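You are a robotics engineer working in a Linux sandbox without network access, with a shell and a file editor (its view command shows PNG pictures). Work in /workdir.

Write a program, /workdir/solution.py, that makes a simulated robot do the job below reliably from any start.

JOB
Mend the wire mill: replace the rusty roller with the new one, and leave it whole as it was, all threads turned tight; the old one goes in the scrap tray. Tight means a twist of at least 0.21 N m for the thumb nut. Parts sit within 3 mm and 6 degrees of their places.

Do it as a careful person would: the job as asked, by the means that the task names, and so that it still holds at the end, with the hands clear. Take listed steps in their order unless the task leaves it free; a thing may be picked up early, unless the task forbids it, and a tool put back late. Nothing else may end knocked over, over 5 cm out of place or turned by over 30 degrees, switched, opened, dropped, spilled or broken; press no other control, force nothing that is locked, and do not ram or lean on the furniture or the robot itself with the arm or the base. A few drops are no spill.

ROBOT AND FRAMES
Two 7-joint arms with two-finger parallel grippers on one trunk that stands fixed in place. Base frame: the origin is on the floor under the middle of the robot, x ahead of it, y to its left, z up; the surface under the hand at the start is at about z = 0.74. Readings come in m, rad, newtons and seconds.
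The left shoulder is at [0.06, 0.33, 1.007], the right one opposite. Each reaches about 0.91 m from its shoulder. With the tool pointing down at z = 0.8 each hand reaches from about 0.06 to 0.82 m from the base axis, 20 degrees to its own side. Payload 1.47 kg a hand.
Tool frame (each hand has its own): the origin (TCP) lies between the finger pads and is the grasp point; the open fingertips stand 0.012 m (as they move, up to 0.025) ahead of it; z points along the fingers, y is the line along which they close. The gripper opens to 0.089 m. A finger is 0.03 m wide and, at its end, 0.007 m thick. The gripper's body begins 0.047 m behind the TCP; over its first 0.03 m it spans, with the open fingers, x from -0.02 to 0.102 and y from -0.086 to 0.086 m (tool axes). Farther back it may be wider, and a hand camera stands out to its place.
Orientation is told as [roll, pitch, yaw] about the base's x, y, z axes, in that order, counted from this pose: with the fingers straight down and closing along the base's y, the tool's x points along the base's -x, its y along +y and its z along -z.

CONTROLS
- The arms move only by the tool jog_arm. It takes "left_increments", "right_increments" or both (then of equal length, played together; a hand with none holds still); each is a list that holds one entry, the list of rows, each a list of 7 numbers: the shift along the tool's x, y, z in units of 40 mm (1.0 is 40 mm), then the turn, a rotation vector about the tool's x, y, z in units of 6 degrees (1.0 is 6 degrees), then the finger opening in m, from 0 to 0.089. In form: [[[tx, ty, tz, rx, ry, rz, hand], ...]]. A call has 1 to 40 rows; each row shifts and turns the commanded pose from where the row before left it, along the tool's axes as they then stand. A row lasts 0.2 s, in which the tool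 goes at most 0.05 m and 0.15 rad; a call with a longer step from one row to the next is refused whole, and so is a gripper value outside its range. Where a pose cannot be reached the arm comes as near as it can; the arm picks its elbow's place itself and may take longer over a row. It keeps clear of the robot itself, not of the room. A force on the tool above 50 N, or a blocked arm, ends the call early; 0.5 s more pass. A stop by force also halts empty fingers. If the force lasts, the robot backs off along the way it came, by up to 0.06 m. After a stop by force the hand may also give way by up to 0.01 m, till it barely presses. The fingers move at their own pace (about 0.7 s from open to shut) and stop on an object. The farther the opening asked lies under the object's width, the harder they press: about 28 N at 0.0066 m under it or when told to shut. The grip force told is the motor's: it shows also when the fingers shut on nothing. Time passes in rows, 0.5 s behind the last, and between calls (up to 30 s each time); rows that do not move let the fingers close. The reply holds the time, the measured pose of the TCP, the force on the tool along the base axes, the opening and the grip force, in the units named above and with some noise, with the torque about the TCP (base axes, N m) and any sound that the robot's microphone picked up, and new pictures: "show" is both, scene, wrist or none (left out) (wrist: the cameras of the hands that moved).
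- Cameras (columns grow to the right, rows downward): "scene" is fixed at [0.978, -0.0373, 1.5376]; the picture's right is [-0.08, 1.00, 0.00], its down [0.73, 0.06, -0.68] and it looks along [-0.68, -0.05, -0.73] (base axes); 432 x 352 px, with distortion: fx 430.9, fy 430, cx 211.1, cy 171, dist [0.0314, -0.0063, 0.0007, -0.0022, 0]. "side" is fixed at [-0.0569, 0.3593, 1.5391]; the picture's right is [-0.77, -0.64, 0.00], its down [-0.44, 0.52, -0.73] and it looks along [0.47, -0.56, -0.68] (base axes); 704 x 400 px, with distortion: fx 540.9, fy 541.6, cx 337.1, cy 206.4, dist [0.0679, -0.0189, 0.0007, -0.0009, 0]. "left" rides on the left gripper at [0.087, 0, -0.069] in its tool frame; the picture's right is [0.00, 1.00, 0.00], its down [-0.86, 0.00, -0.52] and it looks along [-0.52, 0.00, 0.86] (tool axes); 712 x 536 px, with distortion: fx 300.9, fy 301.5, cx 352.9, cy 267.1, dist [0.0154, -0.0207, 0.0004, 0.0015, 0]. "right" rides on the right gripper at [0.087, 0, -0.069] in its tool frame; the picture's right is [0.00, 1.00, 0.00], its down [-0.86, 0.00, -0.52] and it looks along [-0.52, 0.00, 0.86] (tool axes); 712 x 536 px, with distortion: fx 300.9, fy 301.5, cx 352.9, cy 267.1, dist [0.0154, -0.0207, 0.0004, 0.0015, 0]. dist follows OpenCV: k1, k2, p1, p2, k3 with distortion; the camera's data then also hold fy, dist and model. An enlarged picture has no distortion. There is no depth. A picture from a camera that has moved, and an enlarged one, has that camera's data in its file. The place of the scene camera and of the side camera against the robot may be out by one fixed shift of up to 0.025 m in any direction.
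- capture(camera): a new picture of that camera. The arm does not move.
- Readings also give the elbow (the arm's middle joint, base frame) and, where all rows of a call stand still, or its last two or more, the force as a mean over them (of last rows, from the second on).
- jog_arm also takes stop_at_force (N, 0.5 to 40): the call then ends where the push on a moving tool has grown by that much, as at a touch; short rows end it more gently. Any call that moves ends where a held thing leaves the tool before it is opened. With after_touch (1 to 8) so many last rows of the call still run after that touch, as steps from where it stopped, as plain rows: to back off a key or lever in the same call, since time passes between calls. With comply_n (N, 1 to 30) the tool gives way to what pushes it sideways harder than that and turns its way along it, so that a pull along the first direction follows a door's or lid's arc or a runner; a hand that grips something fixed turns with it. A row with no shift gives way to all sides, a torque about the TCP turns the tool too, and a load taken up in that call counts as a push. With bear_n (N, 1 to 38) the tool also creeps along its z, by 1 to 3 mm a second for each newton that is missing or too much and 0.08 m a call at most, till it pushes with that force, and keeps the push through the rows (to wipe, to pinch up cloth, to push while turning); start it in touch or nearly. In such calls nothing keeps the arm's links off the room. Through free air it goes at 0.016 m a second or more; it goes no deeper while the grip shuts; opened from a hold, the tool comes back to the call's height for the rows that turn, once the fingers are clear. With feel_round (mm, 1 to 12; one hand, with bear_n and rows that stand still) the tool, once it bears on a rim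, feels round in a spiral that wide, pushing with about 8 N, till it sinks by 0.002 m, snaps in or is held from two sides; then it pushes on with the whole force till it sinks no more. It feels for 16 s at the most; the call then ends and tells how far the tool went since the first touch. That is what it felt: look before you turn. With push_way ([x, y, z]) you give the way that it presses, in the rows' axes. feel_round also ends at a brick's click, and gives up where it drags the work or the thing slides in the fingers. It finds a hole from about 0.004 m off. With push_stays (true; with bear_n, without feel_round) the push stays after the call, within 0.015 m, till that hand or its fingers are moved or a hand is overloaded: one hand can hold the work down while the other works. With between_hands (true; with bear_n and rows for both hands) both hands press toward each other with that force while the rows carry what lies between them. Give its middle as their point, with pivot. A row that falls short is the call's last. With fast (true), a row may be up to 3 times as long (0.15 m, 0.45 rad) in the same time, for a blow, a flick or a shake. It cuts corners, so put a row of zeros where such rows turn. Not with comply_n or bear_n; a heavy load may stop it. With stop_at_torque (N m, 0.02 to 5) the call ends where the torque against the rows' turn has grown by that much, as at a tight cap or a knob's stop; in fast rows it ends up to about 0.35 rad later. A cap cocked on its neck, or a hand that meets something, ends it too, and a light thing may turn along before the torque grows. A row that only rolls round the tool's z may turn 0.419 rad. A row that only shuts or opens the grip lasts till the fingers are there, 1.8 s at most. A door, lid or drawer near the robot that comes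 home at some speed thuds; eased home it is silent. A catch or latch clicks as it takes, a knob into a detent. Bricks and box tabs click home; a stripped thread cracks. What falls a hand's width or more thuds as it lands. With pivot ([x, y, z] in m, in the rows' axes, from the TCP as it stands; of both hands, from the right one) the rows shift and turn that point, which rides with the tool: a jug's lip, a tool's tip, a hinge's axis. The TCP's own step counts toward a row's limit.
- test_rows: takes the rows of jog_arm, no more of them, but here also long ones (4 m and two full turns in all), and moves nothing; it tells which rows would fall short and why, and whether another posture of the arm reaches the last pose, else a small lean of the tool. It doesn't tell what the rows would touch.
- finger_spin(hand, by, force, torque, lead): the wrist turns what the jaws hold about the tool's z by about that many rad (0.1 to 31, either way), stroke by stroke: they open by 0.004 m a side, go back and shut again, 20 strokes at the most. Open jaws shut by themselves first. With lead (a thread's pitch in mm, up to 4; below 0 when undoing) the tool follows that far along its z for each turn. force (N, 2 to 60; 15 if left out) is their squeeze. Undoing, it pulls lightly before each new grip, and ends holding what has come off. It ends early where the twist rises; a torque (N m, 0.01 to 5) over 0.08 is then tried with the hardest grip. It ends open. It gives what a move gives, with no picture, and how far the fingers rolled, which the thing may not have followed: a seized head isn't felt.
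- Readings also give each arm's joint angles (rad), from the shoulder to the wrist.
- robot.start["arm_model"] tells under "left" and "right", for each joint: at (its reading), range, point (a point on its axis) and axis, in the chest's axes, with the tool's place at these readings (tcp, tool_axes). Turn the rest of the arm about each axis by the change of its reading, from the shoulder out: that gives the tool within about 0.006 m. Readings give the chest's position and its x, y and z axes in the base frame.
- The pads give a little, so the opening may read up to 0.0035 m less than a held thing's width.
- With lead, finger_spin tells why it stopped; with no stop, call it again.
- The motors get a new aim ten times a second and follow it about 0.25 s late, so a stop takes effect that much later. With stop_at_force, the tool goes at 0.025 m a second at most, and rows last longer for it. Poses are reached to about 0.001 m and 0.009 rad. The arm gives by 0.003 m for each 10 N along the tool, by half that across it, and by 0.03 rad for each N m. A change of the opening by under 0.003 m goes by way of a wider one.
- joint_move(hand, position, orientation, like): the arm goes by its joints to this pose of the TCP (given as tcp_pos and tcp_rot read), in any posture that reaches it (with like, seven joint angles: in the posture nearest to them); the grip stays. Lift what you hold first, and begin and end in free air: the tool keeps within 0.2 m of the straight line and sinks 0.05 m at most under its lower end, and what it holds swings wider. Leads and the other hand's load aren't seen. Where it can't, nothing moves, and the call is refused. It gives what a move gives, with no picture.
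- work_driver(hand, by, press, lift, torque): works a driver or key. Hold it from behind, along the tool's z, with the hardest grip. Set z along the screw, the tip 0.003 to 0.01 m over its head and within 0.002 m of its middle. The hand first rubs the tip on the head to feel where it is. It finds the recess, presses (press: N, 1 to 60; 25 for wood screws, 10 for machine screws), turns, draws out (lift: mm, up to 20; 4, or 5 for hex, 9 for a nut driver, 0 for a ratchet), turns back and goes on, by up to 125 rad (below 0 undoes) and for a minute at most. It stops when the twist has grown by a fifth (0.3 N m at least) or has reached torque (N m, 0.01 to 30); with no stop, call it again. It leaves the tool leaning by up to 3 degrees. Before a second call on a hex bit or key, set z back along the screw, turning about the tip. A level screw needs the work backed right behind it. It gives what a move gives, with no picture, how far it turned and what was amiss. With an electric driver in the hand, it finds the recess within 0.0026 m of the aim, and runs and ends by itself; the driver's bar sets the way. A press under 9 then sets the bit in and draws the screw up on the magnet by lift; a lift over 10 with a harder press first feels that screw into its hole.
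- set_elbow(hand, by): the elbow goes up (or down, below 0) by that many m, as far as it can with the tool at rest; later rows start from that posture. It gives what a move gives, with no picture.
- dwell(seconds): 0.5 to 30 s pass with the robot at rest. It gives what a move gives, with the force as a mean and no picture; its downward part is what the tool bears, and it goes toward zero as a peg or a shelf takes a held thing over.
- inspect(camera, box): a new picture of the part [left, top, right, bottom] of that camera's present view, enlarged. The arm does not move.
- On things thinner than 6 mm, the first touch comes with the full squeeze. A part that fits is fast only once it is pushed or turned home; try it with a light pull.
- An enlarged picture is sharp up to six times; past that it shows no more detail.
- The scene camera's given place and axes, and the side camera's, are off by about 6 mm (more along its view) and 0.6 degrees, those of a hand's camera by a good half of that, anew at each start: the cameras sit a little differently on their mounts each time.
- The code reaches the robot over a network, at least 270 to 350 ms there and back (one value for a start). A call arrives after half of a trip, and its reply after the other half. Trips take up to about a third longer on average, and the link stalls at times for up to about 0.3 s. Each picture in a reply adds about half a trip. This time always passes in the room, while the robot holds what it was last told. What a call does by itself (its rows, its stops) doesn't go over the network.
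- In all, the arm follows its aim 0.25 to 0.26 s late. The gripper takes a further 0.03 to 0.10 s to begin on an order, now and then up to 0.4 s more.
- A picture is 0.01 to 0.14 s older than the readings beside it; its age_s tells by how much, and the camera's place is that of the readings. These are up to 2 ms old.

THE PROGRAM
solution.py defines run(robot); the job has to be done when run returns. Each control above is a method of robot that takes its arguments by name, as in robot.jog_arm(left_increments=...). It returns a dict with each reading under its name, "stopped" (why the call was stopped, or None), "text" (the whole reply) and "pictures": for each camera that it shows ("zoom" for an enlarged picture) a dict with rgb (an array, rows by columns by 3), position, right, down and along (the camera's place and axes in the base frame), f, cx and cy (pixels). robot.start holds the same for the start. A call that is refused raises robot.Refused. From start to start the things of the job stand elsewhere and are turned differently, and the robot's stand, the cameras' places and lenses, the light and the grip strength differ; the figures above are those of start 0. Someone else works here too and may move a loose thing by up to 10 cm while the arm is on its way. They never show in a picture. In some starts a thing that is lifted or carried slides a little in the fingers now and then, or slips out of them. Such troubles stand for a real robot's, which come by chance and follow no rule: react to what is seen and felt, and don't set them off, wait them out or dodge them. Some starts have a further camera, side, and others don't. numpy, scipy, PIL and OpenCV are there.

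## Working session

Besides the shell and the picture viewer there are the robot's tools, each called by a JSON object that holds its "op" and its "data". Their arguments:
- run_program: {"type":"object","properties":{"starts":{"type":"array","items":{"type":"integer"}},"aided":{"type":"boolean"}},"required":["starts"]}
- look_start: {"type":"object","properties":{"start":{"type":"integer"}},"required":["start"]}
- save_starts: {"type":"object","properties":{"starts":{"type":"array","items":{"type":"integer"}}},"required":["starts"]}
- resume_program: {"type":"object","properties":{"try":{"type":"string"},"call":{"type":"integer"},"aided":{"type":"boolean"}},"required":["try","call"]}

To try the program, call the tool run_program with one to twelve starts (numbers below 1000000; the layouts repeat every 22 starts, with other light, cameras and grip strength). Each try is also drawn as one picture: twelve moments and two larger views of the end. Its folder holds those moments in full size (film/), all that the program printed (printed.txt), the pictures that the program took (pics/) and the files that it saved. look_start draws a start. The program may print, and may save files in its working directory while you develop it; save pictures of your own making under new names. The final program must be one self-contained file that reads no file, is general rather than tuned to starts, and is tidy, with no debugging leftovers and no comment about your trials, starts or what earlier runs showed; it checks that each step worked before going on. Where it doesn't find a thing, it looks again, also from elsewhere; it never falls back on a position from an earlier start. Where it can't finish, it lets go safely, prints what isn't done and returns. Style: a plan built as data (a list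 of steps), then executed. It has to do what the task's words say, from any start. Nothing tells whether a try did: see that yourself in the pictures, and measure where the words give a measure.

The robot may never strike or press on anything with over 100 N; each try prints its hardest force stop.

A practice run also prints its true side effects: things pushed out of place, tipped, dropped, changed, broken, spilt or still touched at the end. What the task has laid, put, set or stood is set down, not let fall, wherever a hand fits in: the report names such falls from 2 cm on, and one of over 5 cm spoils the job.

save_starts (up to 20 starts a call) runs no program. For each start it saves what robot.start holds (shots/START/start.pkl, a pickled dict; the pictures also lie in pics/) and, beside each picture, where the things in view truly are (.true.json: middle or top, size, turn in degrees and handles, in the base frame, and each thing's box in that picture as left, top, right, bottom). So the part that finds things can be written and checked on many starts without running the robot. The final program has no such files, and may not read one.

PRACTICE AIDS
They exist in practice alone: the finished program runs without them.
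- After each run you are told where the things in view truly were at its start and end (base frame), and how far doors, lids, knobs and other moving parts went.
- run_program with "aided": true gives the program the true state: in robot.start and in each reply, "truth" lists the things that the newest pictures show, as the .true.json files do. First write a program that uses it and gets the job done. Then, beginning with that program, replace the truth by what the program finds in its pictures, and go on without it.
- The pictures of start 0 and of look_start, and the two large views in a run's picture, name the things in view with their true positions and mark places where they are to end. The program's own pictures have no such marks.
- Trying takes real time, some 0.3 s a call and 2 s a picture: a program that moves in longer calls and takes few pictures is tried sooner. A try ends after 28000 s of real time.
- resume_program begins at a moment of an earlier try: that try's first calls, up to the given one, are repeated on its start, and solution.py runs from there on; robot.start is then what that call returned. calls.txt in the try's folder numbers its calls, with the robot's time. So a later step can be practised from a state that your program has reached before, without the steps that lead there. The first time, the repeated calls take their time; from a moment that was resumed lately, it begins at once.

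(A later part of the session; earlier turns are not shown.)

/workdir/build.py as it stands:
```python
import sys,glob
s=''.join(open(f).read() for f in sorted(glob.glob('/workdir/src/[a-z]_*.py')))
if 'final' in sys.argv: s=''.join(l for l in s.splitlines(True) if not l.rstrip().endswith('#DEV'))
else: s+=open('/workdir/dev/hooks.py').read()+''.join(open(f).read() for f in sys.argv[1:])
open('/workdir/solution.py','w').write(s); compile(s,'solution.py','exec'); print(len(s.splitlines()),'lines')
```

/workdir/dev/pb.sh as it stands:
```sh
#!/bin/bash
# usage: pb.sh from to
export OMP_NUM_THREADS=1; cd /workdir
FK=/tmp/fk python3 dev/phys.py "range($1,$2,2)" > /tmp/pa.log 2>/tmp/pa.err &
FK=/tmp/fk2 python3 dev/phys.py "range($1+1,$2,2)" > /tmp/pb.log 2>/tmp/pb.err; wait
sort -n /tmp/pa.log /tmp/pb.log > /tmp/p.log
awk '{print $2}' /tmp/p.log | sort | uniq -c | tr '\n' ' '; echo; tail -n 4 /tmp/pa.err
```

```bash
cd /workdir && cat src/d_bench.py
```

```text
# ------------------------------------------------------------------ what is where

SURVEY_HEIGHT = 1.05                    # the fingers clear the leaflet up here
CERTAIN, SURE, FOUND, FAINT = 0.85, 0.75, 0.62, 0.53    # scores of a sighting
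THREAD_LENGTH = 8 * MM                  # a nut rises so far till it is off its stud


class Bench:
    """The things on the table, how to find them, and how to move the hands among them."""

    def __init__(self, robot):
        self.arms = [Arm(robot, "left"), Arm(robot, "right")]
        self.fitter = self.busy = None  # the arm that works on the mill; the arm now in use
        self.views = [arm.first_view for arm in self.arms]
        self.things = {thing.name: thing for thing in (
            Thing("mill", MILL), Thing("scrap tray", TRAY), Thing("leaflet", LEAFLET),
            Thing("new roller", roller("grey"), (0, 0, 75.2)),
            Thing("rusty roller", roller("rust"), (0, 0, 75.2)),
            Thing("grooved roller", roller("dark"), (0, 0, 105.6)),
            Thing("bridge", BRIDGE, (0, 0, 130.5)),
            Thing("crank-side nut", NUT, (STUD_X, 0, 147.5)),
            Thing("other nut", NUT, (-STUD_X, 0, 147.5)))}
        self.mill, self.tray, self.leaflet, new_roller, *self.parts = self.things.values()
        for part in self.parts:
            part.mounted = True
        self.parts.append(new_roller)
        self.terrains = {}
        self.failed = []                # poses of a hand that have not worked out
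        self.mistaken = []              # where a fallen part seemed to be, but was not
        self.rounds = 0                 # of looking from all around; each takes other lookouts

    def mounted(self):
        return [part for part in self.parts if part.mounted]

    def seat(self, part):
        return self.mill.pose @ part.seat

    def solids(self, thing):
        """The solids to fit: the mill's include the parts that are in it."""
        parts = self.mounted() if thing is self.mill else []
        return thing.shape.solids + [solid.shifted(part.seat[:3, 3])
                                     for part in parts for solid in part.shape.solids]

    def standing(self, but=None):
        """The things whose place is known, other than those in a hand."""
        left_out = [but, *(arm.load for arm in self.arms), *(self.mounted() * (but is self.mill))]
        return [t for t in self.things.values() if t.pose is not None and t not in left_out]

    def blockers(self, thing):
        """What may hide a thing from a camera."""
        held = [(arm.tool @ arm.hold, arm.load.shape.solids)
                for arm in self.arms if arm.load not in (None, thing)]
        return held + [(other.pose, other.shape.solids) for other in self.standing(thing)]

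    def terrain(self, but=None):
        things = self.standing(but)
        key = b"".join(thing.pose.tobytes() for thing in things)
        if key not in self.terrains:
            self.terrains = dict([*self.terrains.items()][-2:] + [(key, Terrain(things))])
        return self.terrains[key]

    # -- seeing

    def look(self, arm):
        view = arm.look()
        note_view(self, arm, view)  #DEV
        return view

    def sight(self, thing, view, guess, leeway):
        """Fits a thing near a guessed pose, and scores it by its edges and colours."""
        blockers = self.blockers(thing)
        edges, found = view.fit(self.solids(thing), guess, leeway, blockers)
        if found is None:
            return UNSEEN
        colours = view.likeness(thing.shape, found, blockers)
        note("  sight", thing.name, "edges %.2f colours %.2f" % (edges, colours), untwist(inv(guess) @ found) / np.repeat([MM, DEG], 3))  #DEV
        score = edges + 0.25 * colours - 0.04 * self.is_reversed(thing, found)
        return Sighting(max(score, 0) * ramp(colours, 0.1, 0.35), found)

    def is_reversed(self, thing, place):
        """Whether a pose has a roller's gear at the other end than it is believed to be."""
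        return (thing in self.parts and thing.shape.order == 1 and thing in self.standing()
                and place[:3, 0] @ thing.pose[:3, 0] < 0)

    def gap(self, part, place, others=None):
        """How far a part is from the other things; below zero it would sink into the mill."""
        gaps = []
        for other in others or self.standing(part):
            skin = apply(inv(other.pose) @ place, part.shape.skin)
            gap = min(solid.distance(skin).min() for solid in other.shape.solids)
            gaps.append(gap if other is self.mill or other.mounted else max(gap, 0))
        return min(gaps)

    def taken(self, thing, place):
        """Whether a place is where another part is known to be."""
        return any(
            norm(other.pose[:3, 3] - place[:3, 3]) < (24 if other.shape is thing.shape else 14) * MM
            for other in self.standing(thing) if other in self.parts)

    def plausible(self, part, sighting):
        """A sighting that only counts if the part neither floats nor sinks into anything."""
        if not sighting.score or self.taken(part, sighting.pose):
            return UNSEEN
        doubts = sum(norm(place - sighting.pose[:3, 3]) < 10 * MM for place in self.mistaken)
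        gap = min(self.gap(part, sighting.pose), part.shape.bottom(sighting.pose) - TABLE_HEIGHT)
        score = sighting.score * 0.85 ** doubts * ramp(-abs(gap), -10 * MM, -4 * MM)
        return Sighting(score, sighting.pose)

    def unexplained(self, part, view):
        """A view in which to look for a part: if it fell, without the edges of the other things."""
        if part.fell_at is None:
            return view
        return view.without([(other.pose, other.shape.solids) for other in self.standing(part)
                             if other is not self.leaflet])

    def polish(self, thing, view, guess):
        """The best of several fits about a pose, for either way round."""
        if thing.fell_at is not None:
            return self.polish_fallen(thing, view, guess)
        turns = [0] if thing.shape is NUT else [0, 4, -4, 180, 184, 176]
        return best([self.sight(thing, view, spun(guess, turn * DEG), spread(5, 5, 1, yaw=3))
                     for turn in turns])

    def polish_fallen(self, part, view, guess):
        """The best of several fits about a pose, for any way up and on whatever is under it."""
        shape, eye, nut = part.shape, view.camera[:3, 3], part.shape is NUT

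        def on_table(frame):
            """A pose moved along the line of sight till it is on the table."""
            ray = eye - frame[:3, 3]
            return pose(ray * (TABLE_HEIGHT - shape.bottom(frame)) / ray[2]) @ frame

        def fit_still(lie):
            upright = abs(lie[2, 2])
            leeway = spread(7, 7, 1, roll=10 * (0.2 < upright < 0.4),
                            yaw=25 * (1 - upright) if nut else 4)
            return self.plausible(part, self.sight(part, view, lie, levelled(leeway, lie)))

        def fit_free(start, scale):
            return self.sight(part, view, start, spread(10, 8, 8, 18, 14, 6 * (not nut)) * scale)

        def flat(frame):
            turns = {NUT: range(0, 360, 45), BRIDGE: [0]}.get(shape, [0, 180])
            return [pose(frame[:3, 3], heading(frame) + turn * DEG) for turn in turns]

        def lies(frame):
            return [shape.lying(frame)] + [
                on_table(level @ tilt(roll * DEG)) for roll in shape.rolls
                for level in flat(frame)[:1 if nut and roll != 90 else None]]

        still = best([fit_still(lie) for lie in lies(guess)])
        for _ in range(2):
            if not 0.25 < still.score < 1:
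                break
            before, level = still, flat(still.pose)[0]
            still = best([still] + [fit_still(lie) for shift in ring(8 * MM, 0, 4)
                                    for lie in lies(spun(level @ pose(shift), 20 * DEG * nut))])
            if still.score < before.score + 0.03:
                break
        if still.score > FOUND and self.gap(part, still.pose) > 12 * MM:
            return still
        rolls = {NUT: (0, 40, 140, 180), BRIDGE: range(0, 360, 45)}.get(shape, range(0, 180, 45))
        pitches = [0] if nut else [0, -35, 35]
        askew = [facing(frame, eye) @ tilt(pitch=pitch * DEG) @ tilt(roll * DEG)
                 for frame in flat(guess) for roll in rolls for pitch in pitches]
        starts = [max(frame, on_table(frame), key=lambda start: start[2, 3]) for frame in askew]
        fits = [fit_free(start, 1) for start in [guess, *starts]] + [still]
        fits = [best([fit_free(fit.pose, scale) for scale in (1, 0.3)])
                for fit in sorted(fits, key=lambda fit: -fit.score)[:4] if fit.score]
        if best(fits).score:
            ray = (best(fits).pose[:3, 3] - eye) / norm(best(fits).pose[:3, 3] - eye)
            fits += [fit_free(pose(ray * depth * MM) @ best(fits).pose, 0.4)
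                     for depth in (-24, -12, 12, 24)]
        free = best([self.plausible(part, fit) for fit in fits])
        note("  fallen", part.name, "still %.2f free %.2f" % (still.score, free.score), *[describe(f.pose) for f in (still, free)])  #DEV
        return still if free.score < still.score + 0.05 else free

    def guesses(self, thing, view, centre, radius):
        """Poses that are worth a closer look."""
        blockers, terrain = self.blockers(thing), self.terrain(thing)
        found = view.sweep(thing.shape, centre, radius, blockers, terrain, 5)
        if thing.fell_at is not None:
            for level in (0.014, 0.06, 0.12):
                found += view.sweep(thing.shape, self.mill.pose[:2, 3], 0.11, blockers, terrain, 2,
                                    TABLE_HEIGHT + level)
            found += [raised(self.seat(thing), height) for height in np.arange(0, 0.06, 0.01)]
        return [guess for guess in found if not self.taken(thing, guess)]

    def search(self, thing, views, centre, radius):
        """The best sighting of a thing within a radius, in the first view to be sure of it."""
        found, fallen = UNSEEN, thing.fell_at is not None
        for view in views:
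            view = self.unexplained(thing, view)
            fits = [self.sight(thing, view, guess, spread(9, 9, 1 + 4 * fallen, yaw=6))
                    for guess in self.guesses(thing, view, centre, radius)]
            for _ in range(3 if fallen else 1):
                rough = best(fits)
                if rough.score < (0.2 if fallen else FOUND - 0.15):
                    break
                found = best([found, self.polish(thing, view, rough.pose)] + [rough] * (not fallen))
                fits = [fit for fit in fits if fit.score and apart(fit.pose, rough.pose) > 8 * MM]
            if found.score > SURE:
                break
        note("search", thing.name, "%.2f" % found.score, describe(found.pose))  #DEV
        return found

    def lookouts(self, centre):
        """Yields views of a place from above it, then from all around it."""
        carrying = [arm for arm in self.arms if arm.load]
        arms = carrying or sorted(self.arms, key=lambda arm: norm(arm.shoulder[:2] - centre))
        around = apply(pose(yaw=self.rounds), ring(0.2, 0, 4))[:, :2]
        self.rounds += 1
        for arm, offset, wind in product(arms, [0, *around], (80 * DEG, 280 * DEG)):
            self.travel(arm, arm.lookout(centre + offset, SURVEY_HEIGHT, wind))
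            yield self.look(arm)

    def find(self, thing, views, centre, radius):
        """Finds a thing in these views, or else goes and looks for it from elsewhere.

        The more views it takes, the less sure a sighting need be.
        """
        found = self.search(thing, views, centre, radius)
        for count, view in enumerate(self.lookouts(centre) if found.score < FOUND else ()):
            if thing.fell_at is not None and count < 2:
                self.find_leaflet([view])
                self.keep_track(view, centre, 0.25, but=thing)
            found = best([found, self.search(thing, [view], centre, max(radius, 0.35))])
            if found.score > np.interp(count, (0, 13), (SURE, FOUND)):
                break
            if count == 3 and thing in self.parts and thing.fell_at is None:
                thing.fell_at = centre
        if found.score < FOUND:
            self.mistaken = []
            if thing in self.parts:
                thing.pose = None
            raise Missing(f"the {thing.name} is not to be seen")
        self.believe(thing, found.pose)

    def doubt(self, thing):
        """Notes that a thing may not be where it seemed to be, and looks for it afresh."""
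        self.mistaken.append(thing.pose[:3, 3])
        self.find(thing, [], thing.pose[:2, 3] if thing.fell_at is None else thing.fell_at, 0.14)

    def keep_track(self, view, centre, radius, but):
        """Notes the new places of the loose things near a fall, which may have been pushed."""
        for thing in self.standing(but):
            loose = thing is self.tray or (thing in self.parts and not thing.mounted)
            _, shown = view.project(thing.pose[None, :3, 3] + (0, 0, 0.02), self.blockers(thing))
            if (loose and shown.all() and norm(thing.pose[:2, 3] - centre) < radius
                    and self.sight(thing, view, thing.pose, spread(3, 3, 1, yaw=2)).score < SURE):
                found = self.search(thing, [view], thing.pose[:2, 3], 0.07)
                if found.score > SURE and apart(found.pose, thing.pose) < 0.1:
                    self.believe(thing, found.pose)

    def believe(self, thing, place):
        """Notes where a thing was seen. A fallen part may have dropped back into its seat."""
        if thing.fell_at is None:
            thing.pose = thing.shape.lying(place)
            return
        thing.pose, seat = thing.shape.plain(place), self.seat(thing)
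        height = place[2, 3] - seat[2, 3]
        in_line = thing.shape is NUT or thing.shape is BRIDGE or place[:3, 0] @ seat[:3, 0] > 0
        if (apart(place, seat) < 3 * MM and lean(thing.pose) < 6 * DEG and in_line
                and abs(height) < 3 * MM + THREAD_LENGTH * (thing.shape is NUT)):
            thing.pose, thing.mounted, thing.height, thing.fell_at = seat, True, height, None

    def follow_up(self, thing, view):
        """Brings a loose thing's pose up to date. Tells whether it was about where believed."""
        before = thing.pose
        near = self.polish(thing, self.unexplained(thing, view), before)
        far = self.search(thing, [view], before[:2, 3], 0.14) if near.score < CERTAIN else UNSEEN
        if near.score > max(FOUND, far.score - 0.1):
            self.believe(thing, min((near.pose @ turn for turn in thing.shape.symmetries),
                                    key=lambda same: distance(before, same)))
            return True
        if far.score > FOUND:
            self.believe(thing, far.pose)
        else:
            self.doubt(thing)
        return False

    def calibrate(self, views):
        """Fits the mill's pose and the mounts of the hand cameras to all the views at once."""
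        solids = self.solids(self.mill)
        fits = [(view, view.fit(solids, self.mill.pose, spread(14, 14, 6, 1, 1, 3), []))
                for view in views]
        note("calibrate", [round(fit.score, 2) for _, fit in fits])  #DEV
        seen = [(view, inv(view.camera) @ fit.pose) for view, fit in fits if fit.score > 0.42]
        if sum(view.mount is self.fitter.mount for view, _ in seen) < 3:
            raise Trouble("the mill is not clear in enough views")
        leeway = np.r_[spread(50, 50, yaw=10), np.tile(spread(4, 4, 4, 0.5, 0.5, 0.5), 2)]
        for reach in (0, 0, 3, 2, 2, 2):
            rates, offsets, weights = [], [], []
            for view, alone in seen:
                outline = view.outline(solids, self.mill.pose, [])
                if reach:
                    found, weight = view.nearest_edges(outline, reach)
                else:
                    found = outline.by_pose @ untwist(inv(self.mill.pose) @ view.camera @ alone)
                    weight = np.ones(len(found))
                rates.append(np.hstack([outline.by_pose] + [
                    outline.by_mount * (view.mount is arm.mount) for arm in self.arms]))
                offsets.append(found)
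                weights.append(weight)
            moved = np.concatenate([np.zeros(6)] + [arm.mount for arm in self.arms])
            step = solve(*map(np.concatenate, (rates, offsets, weights)), moved, leeway)
            self.mill.pose = self.mill.pose @ twist(step[:6])
            for arm, change in zip(self.arms, step[6:].reshape(2, 6)):
                arm.mount += change
        note("mill", untwist(self.mill.pose), [round(w.mean(), 2) for w in weights], *[arm.mount / np.repeat([MM, DEG], 3) for arm in self.arms])  #DEV
        for part in self.mounted():
            part.pose = self.seat(part)

    def find_leaflet(self, views):
        """The leaflet is only an obstacle, so its colours place it well enough."""
        known, blockers = self.leaflet.pose, self.blockers(self.leaflet)
        centre, radius = (self.mill.pose[:2, 3], 0.45) if known is None else (known[:2, 3], 0.12)

        def likeness(shape, guess):
            return np.mean(sorted(view.likeness(shape, guess, blockers) for view in views)[-3:])

        guesses = [guess for view in views
                   for guess in view.sweep(LEAFLET, centre, radius, blockers, Terrain([]), 2)]
        place = max(guesses, key=partial(likeness, LEAFLET))
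        if likeness(LEAFLET, place) < 0.55:
            return
        for step in (1, 0.3):
            near = [place @ pose((0, y * 7 * MM, 0), yaw * 2.5 * DEG)
                    for y, yaw in grid(range(-3, 4), range(-2, 3)) * step]
            place = max(near, key=lambda guess: sum(
                view.likeness(LEAFLET_FOOT, guess, blockers) for view in views))
        note("leaflet", *["%.2f %.2f %s" % (likeness(LEAFLET, p), likeness(LEAFLET_FOOT, p), describe(p)) for p in (known, place) if p is not None])  #DEV
        if known is None or sum(likeness(shape, place) - likeness(shape, known)
                                for shape in (LEAFLET, LEAFLET_FOOT)) > 0.6:
            self.leaflet.pose = place

    @cached_property
    def roughness(self):
        """A function that tells how little places on the table look like bare wood."""
        corner, cell, count = self.mill.pose[:2, 3] - 0.4, 5 * MM, 160
        points = np.c_[corner + grid(range(count), range(count)) * cell,
                       np.full(count ** 2, TABLE_HEIGHT)]
        rough = np.ones((count, count))
        for view in self.views:
            pixels, shown = view.project(points, [(self.mill.pose, MILL.solids)])
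            energy = cv2.GaussianBlur(view.slopes[..., 0] + view.slopes[..., 2], (0, 0), 2.5)
            odd = np.max([ramp(np.sqrt(energy), 0.012, 0.025)]
                         + [view.colours[name] for name in ("blue", "red", "dark")], axis=0)
            seen = sample(odd, pixels.reshape(count, count, 2))
            rough = np.minimum(rough, np.where(shown.reshape(count, count), seen, 1))
        rough = cv2.dilate(rough, np.ones((5, 5)))
        note_map(rough)  #DEV
        return lambda places: map_coordinates(rough, (places[:, :2] - corner).T / cell, order=0,
                                              mode="nearest")

    # -- moving about

    def travel(self, arm, goal):
        """Takes a hand to a pose, with the other arm out of its way."""
        if self.busy not in (arm, None):
            self.travel(self.busy, self.busy.rest())
        self.busy = arm
        if arm.miss(goal) > 2 * MM:
            self.square_up(arm)
            self.move(arm, goal, arm.routes(goal))
            if self.square_up(arm):
                self.move(arm, goal, arm.routes(goal))

    def move(self, arm, goal, routes):
        """Follows the best of these routes, as low as is clear."""
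        plans = [self.clear_way(arm, route, goal) for route in routes]
        cost, lack, path = min(plans, key=lambda plan: plan[0])
        note("travel", arm.side, "lack %.4f rows %d top %.3f" % (lack, len(path), max(p[2, 3] for p in path)), np.round([p[0] for p in plans]), arm.polar(goal))  #DEV
        if lack > 4 * MM:
            raise Trouble(f"there is no clear way for the {arm.side} hand")
        arm.follow(path)

    def clear_way(self, arm, route, goal):
        """Lifts a route over the things. Returns its cost, the room it lacks, and its poses."""
        terrain, skin = self.terrain(), arm.skin()
        heights = np.array([tool[2, 3] for tool in route])
        lifts = [0.015 - terrain.headroom(tool, skin, 0.022, TABLE_HEIGHT + 0.022)
                 for tool in route]
        wanted = maximum_filter1d(heights + lifts, 3)
        wanted = np.maximum(wanted, heights[[0, -1]].min() if arm.load else heights)
        path = [arm.drawn_in(raised(tool, lift)) for tool, lift in zip(route, wanted - heights)]
        shifts = np.array([apart(a, b) for a, b in zip(route, path)])
        lack = max([0] + [4 * MM - terrain.headroom(path[k], skin, 6 * MM)
                          for k in np.flatnonzero(shifts > MM)])
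        cost = np.sum(1 + 10 * (wanted - TABLE_HEIGHT) + 200 * shifts)
        return cost + 1e5 * lack, lack, path + [goal]

    def square_up(self, arm):
        """Undoes the drift of an empty arm's elbow and wrist. Tells whether it left its place.

        The hand sways as the joints swing back, so for a wide swing it first goes high up.
        """
        here, drift = arm.tool, max(abs(arm.joints[2]), abs(arm.joints[4]))
        slant, sway = lean(here @ DOWN), max(0.02, 0.035 * drift ** 2)
        if arm.load or drift < 0.5:
            return False
        if drift > 1.1 + slant:
            note("wide swing", arm.side, arm.joints)  #DEV
            _, bearing, _, wind = arm.polar(here)
            high = arm.unpolar(0.35, bearing, REST_HEIGHT, wind)
            self.move(arm, high, [between(here, high, 0.025)])
            arm.swing(arm.rest())
            return True
        if slant < 8 * DEG and self.terrain().headroom(here, arm.skin(), sway) > 0.9 * sway:
            arm.swing(here)
        return False
```

```bash
cd /workdir && cat src/c_arm.py
```

```text
# ------------------------------------------------------------------ arms

DOWN = np.diag([-1.0, 1.0, -1.0, 1.0])
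ARM_LENGTH = 0.6483                     # from the shoulder to the wrist
HAND_LENGTH, WRIST_OFFSET = 0.247, 0.076
ROLL_RANGE = 2.6                        # of the last joint, either way
REST_HEIGHT = 1.1
OPEN, AJAR, SHUT = 0.048, 0.041, 0.02   # the fingers, for all but the thinnest grips


def between(start, end, step):
    """Poses from one to another, at most a step and a row's turn apart."""
    change = untwist(inv(start) @ end)
    count = math.ceil(max(norm(change[:3]) / step, norm(change[3:]) / 0.14, 1))
    turns = [twist([0, 0, 0, *change[3:] * k / count]) for k in range(1, count + 1)]
    return [start @ pose(change[:3] * k / count) @ turn for k, turn in enumerate(turns, 1)]


class Arm:
    """One arm with its camera. Its wind is the hand's yaw, counted from the way the arm points."""

    def __init__(self, robot, side):
        self.robot, self.side = robot, side
        start, model = robot.start, robot.start["arm_model"][side]
        self.shoulder = start["chest position"] + np.array(model["point"][0]) @ start["chest axes"]
        self.pan_sign = np.sign(model["axis"][0][2])
        self.roll_sign = np.sign(np.dot(model["axis"][6], model["tool_axes"][2]))
        self.read(start)
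        self.opening = min(self.width, 0.089)
        self.mount = np.zeros(6)
        self.load = self.hold = None    # the thing in the hand, and its pose in the tool frame
        self.first_view = View(start["pictures"][side], self.mount, self.body())
        self.camera_to_tool = inv(self.first_view.reported) @ self.tool

    def read(self, reply):
        self.tool = np.eye(4)
        self.tool[:3, :3] = Rotation.from_euler("xyz", reply[self.side + "_tcp_rot"]).as_matrix()
        self.tool[:3, 3] = reply[self.side + "_tcp_pos"]
        self.tool = self.tool @ DOWN
        self.width = reply[self.side + "_gripper_width"]
        self.torque = reply[self.side + "_ft_torque"][2]
        self.joints = reply[self.side + "_joint angles"]
        self.last_joint = self.joints[6] * self.roll_sign

    def body(self):
        return self.tool, gripper(round(self.width / MM))

    def skin(self):
        """Points on the hand and its load, in the tool frame."""
        if self.load:
            return np.r_[hand_skin(self.clear), apply(self.hold, self.load.shape.skin)]
        return hand_skin(max(self.opening, OPEN))

    @property
    def clear(self):
        """The opening that frees what the fingers hold."""
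        return round(self.opening + AJAR - SHUT, 3)

    def look(self):
        picture = self.robot.capture(camera=self.side)["pictures"][self.side]
        view = View(picture, self.mount, None)
        self.tool = view.reported @ self.camera_to_tool
        view.hand = self.body()
        return view

    def holds_something(self):
        return self.width > self.opening + 4 * MM

    # -- reach

    def polar(self, tool):
        """Radius, bearing, height and wind of a tool pose."""
        x, y = tool[:2, 3] - self.shoulder[:2]
        bearing = math.atan2(y, x)
        wind = (heading(tool @ DOWN) - bearing) % TURN
        return np.array([math.hypot(x, y), bearing, tool[2, 3], wind])

    def unpolar(self, radius, bearing, height, wind, *slant):
        place = self.shoulder[:2] + radius * np.array([np.cos(bearing), np.sin(bearing)])
        level = pose((*place, height), bearing + wind)
        return (level @ twist([0, 0, 0, *slant]) if slant else level) @ DOWN

    def wrist(self, tool):
        """Where the wrist is for a tool pose, as seen from the shoulder."""
        axis = tool[:3, 2]
        behind = tool[:3, 3] - HAND_LENGTH * axis - self.shoulder
        across = behind - (behind @ axis) * axis
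        return behind - WRIST_OFFSET * across / norm(across)

    def headway(self, tool):
        """How much higher than a pose the hand can get."""
        x, y, z = self.wrist(tool)
        return math.sqrt(max(ARM_LENGTH ** 2 - x * x - y * y, 0)) - z

    def strain(self, tool):
        """How awkward a pose is for this arm; over 1 it is out of reach."""
        wrist = self.wrist(tool)
        if norm(wrist) > ARM_LENGTH - MM:
            return np.inf
        _, bearing, _, wind = self.polar(tool)
        inward = -bearing * np.sign(self.shoulder[1])
        return max(abs(wind - np.pi) / (135 * DEG - 0.7 * lean(tool @ DOWN)), inward / (80 * DEG),
                   0.15 / norm(wrist[:2]), (norm(wrist) - 0.45) / 0.22)

    def above(self, tool, height):
        """A pose raised by a height, or by as much as the arm can."""
        return raised(tool, np.clip(self.headway(tool), 0, height))

    def behind(self, tool, distance):
        """A pose drawn back along the fingers by a distance, or by as much as the arm can."""
        wrist, back = self.wrist(tool), -tool[:3, 2]
        outward = wrist @ back
        room = math.sqrt(max(outward ** 2 + ARM_LENGTH ** 2 - wrist @ wrist, 0)) - outward
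        return tool @ pose((0, 0, -np.clip(room, 0, distance)))

    def drawn_in(self, tool):
        """A pose moved level towards the shoulder, if that is what it takes to reach it."""
        x, y, z = self.wrist(tool)
        share = math.sqrt(max((ARM_LENGTH - MM) ** 2 - z * z, 0) / (x * x + y * y))
        return pose(min(share - 1, 0) * np.array([x, y, 0])) @ tool

    def lookout(self, place, height, wind):
        """The upright pose at this height that is nearest to a place."""
        radius, bearing = self.polar(pose((*place, 0)))[:2]
        rise = height + HAND_LENGTH - self.shoulder[2]
        farthest = np.sqrt(ARM_LENGTH ** 2 - rise ** 2) + WRIST_OFFSET - 0.02
        return self.unpolar(np.clip(radius, 0.28, farthest), bearing, height, wind)

    def rest(self):
        return self.unpolar(0.3, 25 * DEG * np.sign(self.shoulder[1]), REST_HEIGHT, np.pi)

    def routes(self, goal):
        """Yields rows of poses that lead to a goal. They differ in where the hand turns."""
        start, end = [np.r_[self.polar(tool), untwist(spun(tool, -heading(tool @ DOWN)) @ DOWN)[3:]]
                      for tool in (self.tool, goal)]
        start[3] += TURN * round((np.pi - self.last_joint - start[3]) / TURN)
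        inner = np.r_[0.4, (start[1:3] + end[1:3]) / 2]
        turn_at = [[np.r_[place[:3], start[3:]], np.r_[place[:3], end[3:]]]
                   for place in (start, end, inner)]
        for corners in [[start, end]] + [[start, *turn, end] for turn in turn_at]:
            points = [start]
            for a, b in zip(corners, corners[1:]):
                change = b - a
                length = np.hypot(change[0], change[1] * max(a[0], b[0]))
                angle = np.hypot(change[1] + change[3], norm(change[4:]))
                count = math.ceil(max(length / 0.025, angle / 0.13, np.abs(change).max()))
                points += list(np.linspace(a, b, count + 1)[1:])
            yield [self.unpolar(*point) for point in points]

    # -- moves

    def swing(self, goal):
        """Goes to an upright pose by the joints, and ends with the elbow squarely over the arm."""
        _, bearing, _, wind = self.polar(goal)
        like = [bearing * self.pan_sign, 0, 0, self.joints[3], 0, self.joints[5],
                (np.pi - wind) * self.roll_sign]
        orientation = Rotation.from_matrix((goal @ DOWN)[:3, :3]).as_euler("xyz")
        reply = self.robot.joint_move(hand=self.side, position=goal[:3, 3].tolist(),
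                                      orientation=orientation.tolist(), like=[*map(float, like)])
        self.read(reply)
        note_reply(self, reply, [], "swing")  #DEV
        if reply["stopped"]:
            raise Trouble(f"the {self.side} arm was stopped: {reply['stopped']}")

    def jog(self, steps, opening=None, **stop):
        """Sets the fingers, then makes the steps. Tells whether the stop asked for ended them."""
        if opening is not None and opening != self.opening:
            self.opening, steps = opening, [np.zeros(6), *steps]
        if not len(steps):
            return False
        units = np.repeat([0.04, 6 * DEG], 3)
        rows = [[*map(float, step / units), float(self.opening)] for step in steps]
        reply = self.robot.jog_arm(**{self.side + "_increments": [rows]}, **stop)
        self.read(reply)
        note_reply(self, reply, rows, stop)  #DEV
        if self.load and not self.holds_something():
            raise Trouble(f"the {self.load.name} slipped out of the {self.side} hand")
        if reply["stopped"] and not (stop and "asked" in reply["stopped"]):
            raise Trouble(f"the {self.side} arm was stopped: {reply['stopped']}")
        return bool(reply["stopped"])

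    def grip(self, opening):
        self.jog([], opening)

    def follow(self, poses, step=0.035, **stop):
        """Goes through the poses. Tells whether the stop asked for ended the move."""
        poses = poses[:1] + [p for a, b in zip(poses, poses[1:]) for p in between(a, b, step)]
        while poses:
            poses = between(self.tool, poses[0], step) + poses[1:]
            leg, poses = [self.tool] + poses[:40], poses[40:]
            if self.jog([untwist(inv(a) @ b) for a, b in zip(leg, leg[1:])], **stop):
                return True
            if self.miss(leg[-1]) > 15 * MM:
                raise Trouble(f"the {self.side} arm fell short of its aim")
        return False

    def miss(self, goal):
        return distance(goal, self.tool)

    def settle(self, goal, within=0.5 * MM):
        """Goes to a pose in free air, and corrects what the joints' play leaves over."""
        for _ in range(4):
            if self.miss(goal) > within:
                self.follow([goal], 0.02)
        note("settle", untwist(inv(goal) @ self.tool) / np.repeat([MM, DEG], 3))  #DEV

    def feel(self, goal, force, step=5 * MM):
        """Moves slowly to a pose. Tells whether something held the hand back on the way."""
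        way = (goal - self.tool)[:3, 3]
        stopped = self.follow([goal], step, stop_at_force=force)
        return stopped or (goal - self.tool)[:3, 3] @ way > 3 * MM * norm(way)

    def roll_room(self, way):
        """How far the hand can still roll clockwise (way 1) or anticlockwise (-1)."""
        return ROLL_RANGE - way * self.last_joint

    def roll(self, angle, opening, advance=0.0, rate=0.41, **stop):
        """Rolls the hand clockwise. Returns the angle made and whether the stop ended it."""
        before, count = self.last_joint, math.ceil(abs(angle) / rate + 1e-9)
        steps = [np.array([0, 0, advance, 0, 0, angle]) / count] * count
        stopped = self.jog(steps, opening, **stop)
        return self.last_joint - before, stopped
```

```bash
cd /workdir && python3 build.py && dev/pb.sh 0 16; ls runs | tail -15; grep -n "TROUBLE\|=====\|DROP\|drop" runs/028_start56/log.txt | cut -c1-170 | head -60
```

```text
2225 lines
      1 floor      15 ok 
027_start47
027_start48
027_start49
028_start50
028_start51
028_start52
028_start53
028_start54
028_start55
028_start56
028_start57
028_start58
028_start59
028_start60
028_start61
8:   0.0 #0 ===== find the mill, the scrap tray and the new roller
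71:  29.5 #10 ===== unscrew the crank-side nut
151: 150.5 #59 ===== unscrew the other nut
223: 250.8 #100 ===== lift off the bridge
264: 283.8 #116 ===== take out the grooved roller
321: 317.7 #136 ===== lay the rusty roller in the scrap tray
370: 354.6 #155 ===== put in the new roller
391: 370.9 #162 DROPPED new roller [0.4534, 0.0551, 0.9318]
393: 377.4 #163 TROUBLE put in the new roller the new roller slipped out of the left hand
394: 377.4 #163 ===== put in the new roller
1296: 471.8 #180 TROUBLE put in the new roller the left arm fell short of its aim
1297: 471.8 #180 ===== put in the new roller
1641: 548.5 #211 ===== put back the grooved roller
1699: 584.4 #231 ===== put back the bridge
1755: 624.3 #257 ===== screw on the crank-side nut
2068: 855.3 #405 TROUBLE screw on the crank-side nut the crank-side nut does not take to its thread
2069: 855.3 #405 ===== screw on the crank-side nut
2859:1008.9 #467 DROPPED crank-side nut [0.3022, 0.0024, 0.8049]
2861:1011.8 #468 TROUBLE screw on the crank-side nut the crank-side nut slipped out of the left hand
2862:1011.8 #468 ===== screw on the crank-side nut
3249:1151.1 #526 ===== screw on the other nut
3268:1170.6 #536 DROPPED other nut [0.5407, 0.2365, 0.8047]
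3270:1173.8 #537 TROUBLE screw on the other nut the other nut slipped out of the left hand
3271:1173.8 #537 ===== screw on the other nut
3595:1298.2 #585 ===== tighten the other nut
3628:1333.2 #608 ===== tighten the crank-side nut
3656:1361.6 #628 ===== withdraw the hand
```

```bash
cd /workdir && cat dev/lg.sh dev/hooks.py | head -90
```

```text
#!/bin/bash
# lg.sh run from to [exclude]
grep -v "  sight\|settle\|${4:- jog \|travel\|view}" runs/$1/log.txt | sed 's/np.float64//g;s/np.True_/True/;s/np.False_/False/;s/  */ /g;s/ q \[.*\]//;s/ roller//g;s/\([ (-]\)0\./\1./g' | awk -v a=$2 -v b=$3 '$1>=a && $1<=b' | cut -c1-${W:-190}


# ---- DEV
import pickle as _pk, time as _tm
np.set_printoptions(suppress=True, linewidth=200, precision=3)
_LOG = open("log.txt", "w"); _VIEWS = []; _T = [0.0, 0]; _LAST = {}; _JOB = []
DROP = {"p": 0.0, "only": None, "max": 0, "n": 0}
def note(*a):
    print("%6.1f #%d" % tuple(_T), *a, file=_LOG, flush=True)
def note_job(job): _JOB[:] = [job]
def describe(P):
    if P is None: return "-"
    return "(%.4f %.4f %.4f y%.0f p%.0f r%.0f)" % (*P[:3, 3], heading(P) / DEG, -np.arcsin(np.clip(P[2, 0], -1, 1)) / DEG, np.arctan2(P[2, 1], P[2, 2]) / DEG)
def _truth(reply):
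    _LAST["now"] = reply.get("truth")
    for t in reply.get("truth") or []:
        if "centre" in t:
            v = (tuple(t["centre"]), t.get("yaw"), t.get("tilt"))
            if v not in _LAST.setdefault(t["name"], [])[-2:]:
                _LAST[t["name"]].append(v); note("      truth", t["name"], *v)
def note_reply(arm, reply, rows, stop):
    s = arm.side; _T[0] = reply["t"]
    extra = " | ".join(l for l in reply["text"].split("\n") if not l.startswith(("t:", "left_", "right_", "chest")) and "joints allow" not in l)
    note("    jog", s[0], len(rows), stop or "", reply[s + "_tcp_pos"], np.degrees(reply[s + "_tcp_rot"]).round(1), "F", reply[s + "_contact_force"], "Tz", reply[s + "_ft_torque"][2], "w", arm.width, reply[s + "_grasp_force"], "q", np.round(reply[s + "_joint angles"], 2), extra[:200])
def note_view(bench, arm, view):
    _VIEWS.append(dict(call=_T[1], side=arm.side, tool=arm.tool, width=arm.width, mount=arm.mount.copy(), load=arm.load and arm.load.name, hold=arm.hold, truth=_LAST.get("now"),
                       reported=view.reported, things={n: (t.pose, t.mounted, t.fell_at) for n, t in bench.things.items()}))
    _pk.dump(_VIEWS, open("views.pkl", "wb")); note("view", arm.side, len(_VIEWS) - 1)
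def note_map(rough):
    cv2.imwrite("rough_map.png", (rough * 255).astype(np.uint8))
CAP = [1900, 600]
class _Cap(Exception): pass
class _Spy:
    def __init__(s, r):
        s._r = r; s.start = r.start; s.Refused = r.Refused
        s.rng = np.random.default_rng([int(abs(x) * 1e4) for x in r.start["left_tcp_pos"]] + [int(r.start["pictures"]["left"]["f"] * 100), DROP.get("seed", 0)])
    def drop(s, k):
        key = [n for n in k if n.endswith("increments")][0]; rows = k[key][0]
        arm = [a for a in _JOB[0].arms if key.startswith(a.side)][0]
        if not arm.load or DROP["n"] >= DROP["max"] or len(rows) < 4 or len(k) > 1 or (DROP["only"] and not any(o in arm.load.name for o in DROP["only"])): return None
        if arm.load.fell_at is not None or sum(norm(r[:3]) for r in rows) < 1: return None
        hit = np.flatnonzero(s.rng.random(len(rows)) < DROP["p"])
        if not len(hit): return None
        i = min(hit[0], 33); DROP["n"] += 1
        rows = rows[:i] + [r[:6] + [0.045] for r in rows[i:i + 2]] + [[0] * 6 + [0.045]] + [[0] * 6 + [SHUT]] * 3
        o = s._r.jog_arm(**{key: [rows]}); note("DROPPED", arm.load.name, o[arm.side + "_tcp_pos"]); return o
    def __getattr__(s, n):
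        f = getattr(s._r, n)
        def call(**k):
            if _T[0] > CAP[0] or _tm.process_time() > CAP[1]: raise _Cap()
            o = (n == "jog_arm" and DROP["p"] and s.drop(k)) or f(**k); _T[1] += 1
            if n == "capture": _truth(o)
            return o
        return call
_run = run
def run(robot):
    t0 = _tm.process_time(); _truth(robot.start)
    try: _run(_Spy(robot))
    except _Cap: print("CAPPED")
    print("sim time", _T[0], "calls", _T[1], "cpu", round(_tm.process_time() - t0))
```

```bash
cd /workdir && cat /tmp/p.log | grep -v " ok " | cut -c1-200; grep -n "truth crank\|crank-side nut" runs/028_start56/log.txt | sed 's/np.float64//g' | awk -F: '$1<1830' | cut -c1-190 | tail -32
```

```text
7 floor L19 s9 crank-s ( 174   63 -43320) lean  90 t 0 parks 0 drags 0 hard 0 cpu 0
416: 383.6 #167   sight crank-side nut edges 0.27 colours 0.52 [ 1.54   0.554 -0.003 -0.     0.    -0.   ]
417: 383.6 #167   sight crank-side nut edges 0.27 colours -0.27 [ 0.022  0.387  0.012 -0.    -0.    -0.   ]
418: 383.6 #167   sight crank-side nut edges 0.38 colours 0.43 [ 0.222 -0.074  0.007 -0.     0.     0.   ]
419: 383.6 #167 search crank-side nut 0.49 (0.4124 -0.0088 0.7510 y5 p0 r-0)
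1755: 624.3 #257 ===== screw on the crank-side nut
1756: 624.3 #257 way crank-side nut ('left', 'cost 1.09', np.True_, (0.048), '(0.3589 0.0363 0.7675 y120 p0 r0)')
1762: 629.8 #260   sight crank-side nut edges 0.01 colours 0.00 [-1.857 -1.262  0.047  0.    -0.     0.   ]
1763: 629.8 #260   sight crank-side nut edges 0.56 colours 1.00 [ 2.083  6.734  0.012  0.     0.    -0.   ]
1764: 629.8 #260   sight crank-side nut edges 0.35 colours 1.00 [-12.925   5.624   0.16    0.     -0.      0.   ]
1765: 629.8 #260   sight crank-side nut edges 0.55 colours 1.00 [-0.461 -7.725 -0.055  0.     0.    -0.   ]
1766: 629.8 #260   sight crank-side nut edges 0.19 colours 0.12 [-0.978 -0.481  0.037 -0.    -0.     0.   ]
1767: 629.8 #260   sight crank-side nut edges 0.16 colours -0.08 [-0.75   4.743  0.053  0.    -0.    -0.   ]
1768: 629.8 #260   sight crank-side nut edges 0.56 colours 1.00 [ 0.009  0.072 -0.017  0.     0.    -0.   ]
1769: 629.8 #260 search crank-side nut 0.81 (0.2692 0.0408 0.7510 y15 p0 r0)
1770: 629.8 #260 way crank-side nut ('left', 'cost 1.21', np.True_, (0.048), '(0.2692 0.0408 0.7675 y45 p-0 r0)')
1775: 634.9 #262   sight crank-side nut edges 0.40 colours 0.91 [-3.347  2.709 -0.032 -0.    -0.     0.   ]
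1776: 634.9 #262   sight crank-side nut edges 0.40 colours 0.92 [ 1.058  1.525  0.017 -0.    -0.     0.   ]
1777: 634.9 #262   sight crank-side nut edges 0.16 colours 0.75 [-1.761  2.06   0.04   0.     0.     0.   ]
1778: 634.9 #262   sight crank-side nut edges 0.19 colours 0.40 [-4.627 -0.821  0.005  0.     0.     0.   ]
1779: 634.9 #262   sight crank-side nut edges 0.17 colours -0.09 [11.902  5.874  0.187  0.     0.     0.   ]
1780: 634.9 #262   sight crank-side nut edges 0.11 colours -0.03 [14.928 -1.02   0.229 -0.    -0.     0.   ]
1781: 634.9 #262   sight crank-side nut edges 0.40 colours 0.92 [-0.1    0.004  0.012 -0.    -0.     0.   ]
1782: 634.9 #262 search crank-side nut 0.63 (0.2652 0.0424 0.7510 y0 p-0 r-0)
1783: 634.9 #262 way crank-side nut ('left', 'cost 0.22', np.True_, (0.048), '(0.2652 0.0426 0.7675 y45 p-0 r-0)')
1796: 653.5 #270   sight crank-side nut edges 0.58 colours 0.95 [ 2.468  0.092 -1.927  0.149  0.306 -0.002]
1797: 653.5 #270   sight crank-side nut edges 0.69 colours 0.95 [-1.354 -0.118 -2.177  0.053  0.87   0.108]
1798: 653.5 #270   sight crank-side nut edges 0.69 colours 0.95 [-0.089 -0.006 -0.075  0.005  0.074 -0.014]
1799: 653.5 #270 hold crank-side nut 0.93 [  1.194   0.005  20.8    -2.025  -0.677 179.913]
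1813: 674.1 #278   sight crank-side nut edges 0.72 colours 0.89 [-0.142 -0.039 -0.208 -0.019 -0.032 -0.014]
1814: 674.1 #278   sight crank-side nut edges 0.66 colours 0.96 [ 0.1    0.062  0.366 -1.428 -2.983 -0.06 ]
1815: 674.1 #278   sight crank-side nut edges 0.72 colours 0.89 [-0.114 -0.017 -0.165 -0.017 -0.004 -0.002]
1816: 674.1 #278 hold crank-side nut 0.94 [  1.048   0.043  21.005  -1.975  -0.647 179.927]
```

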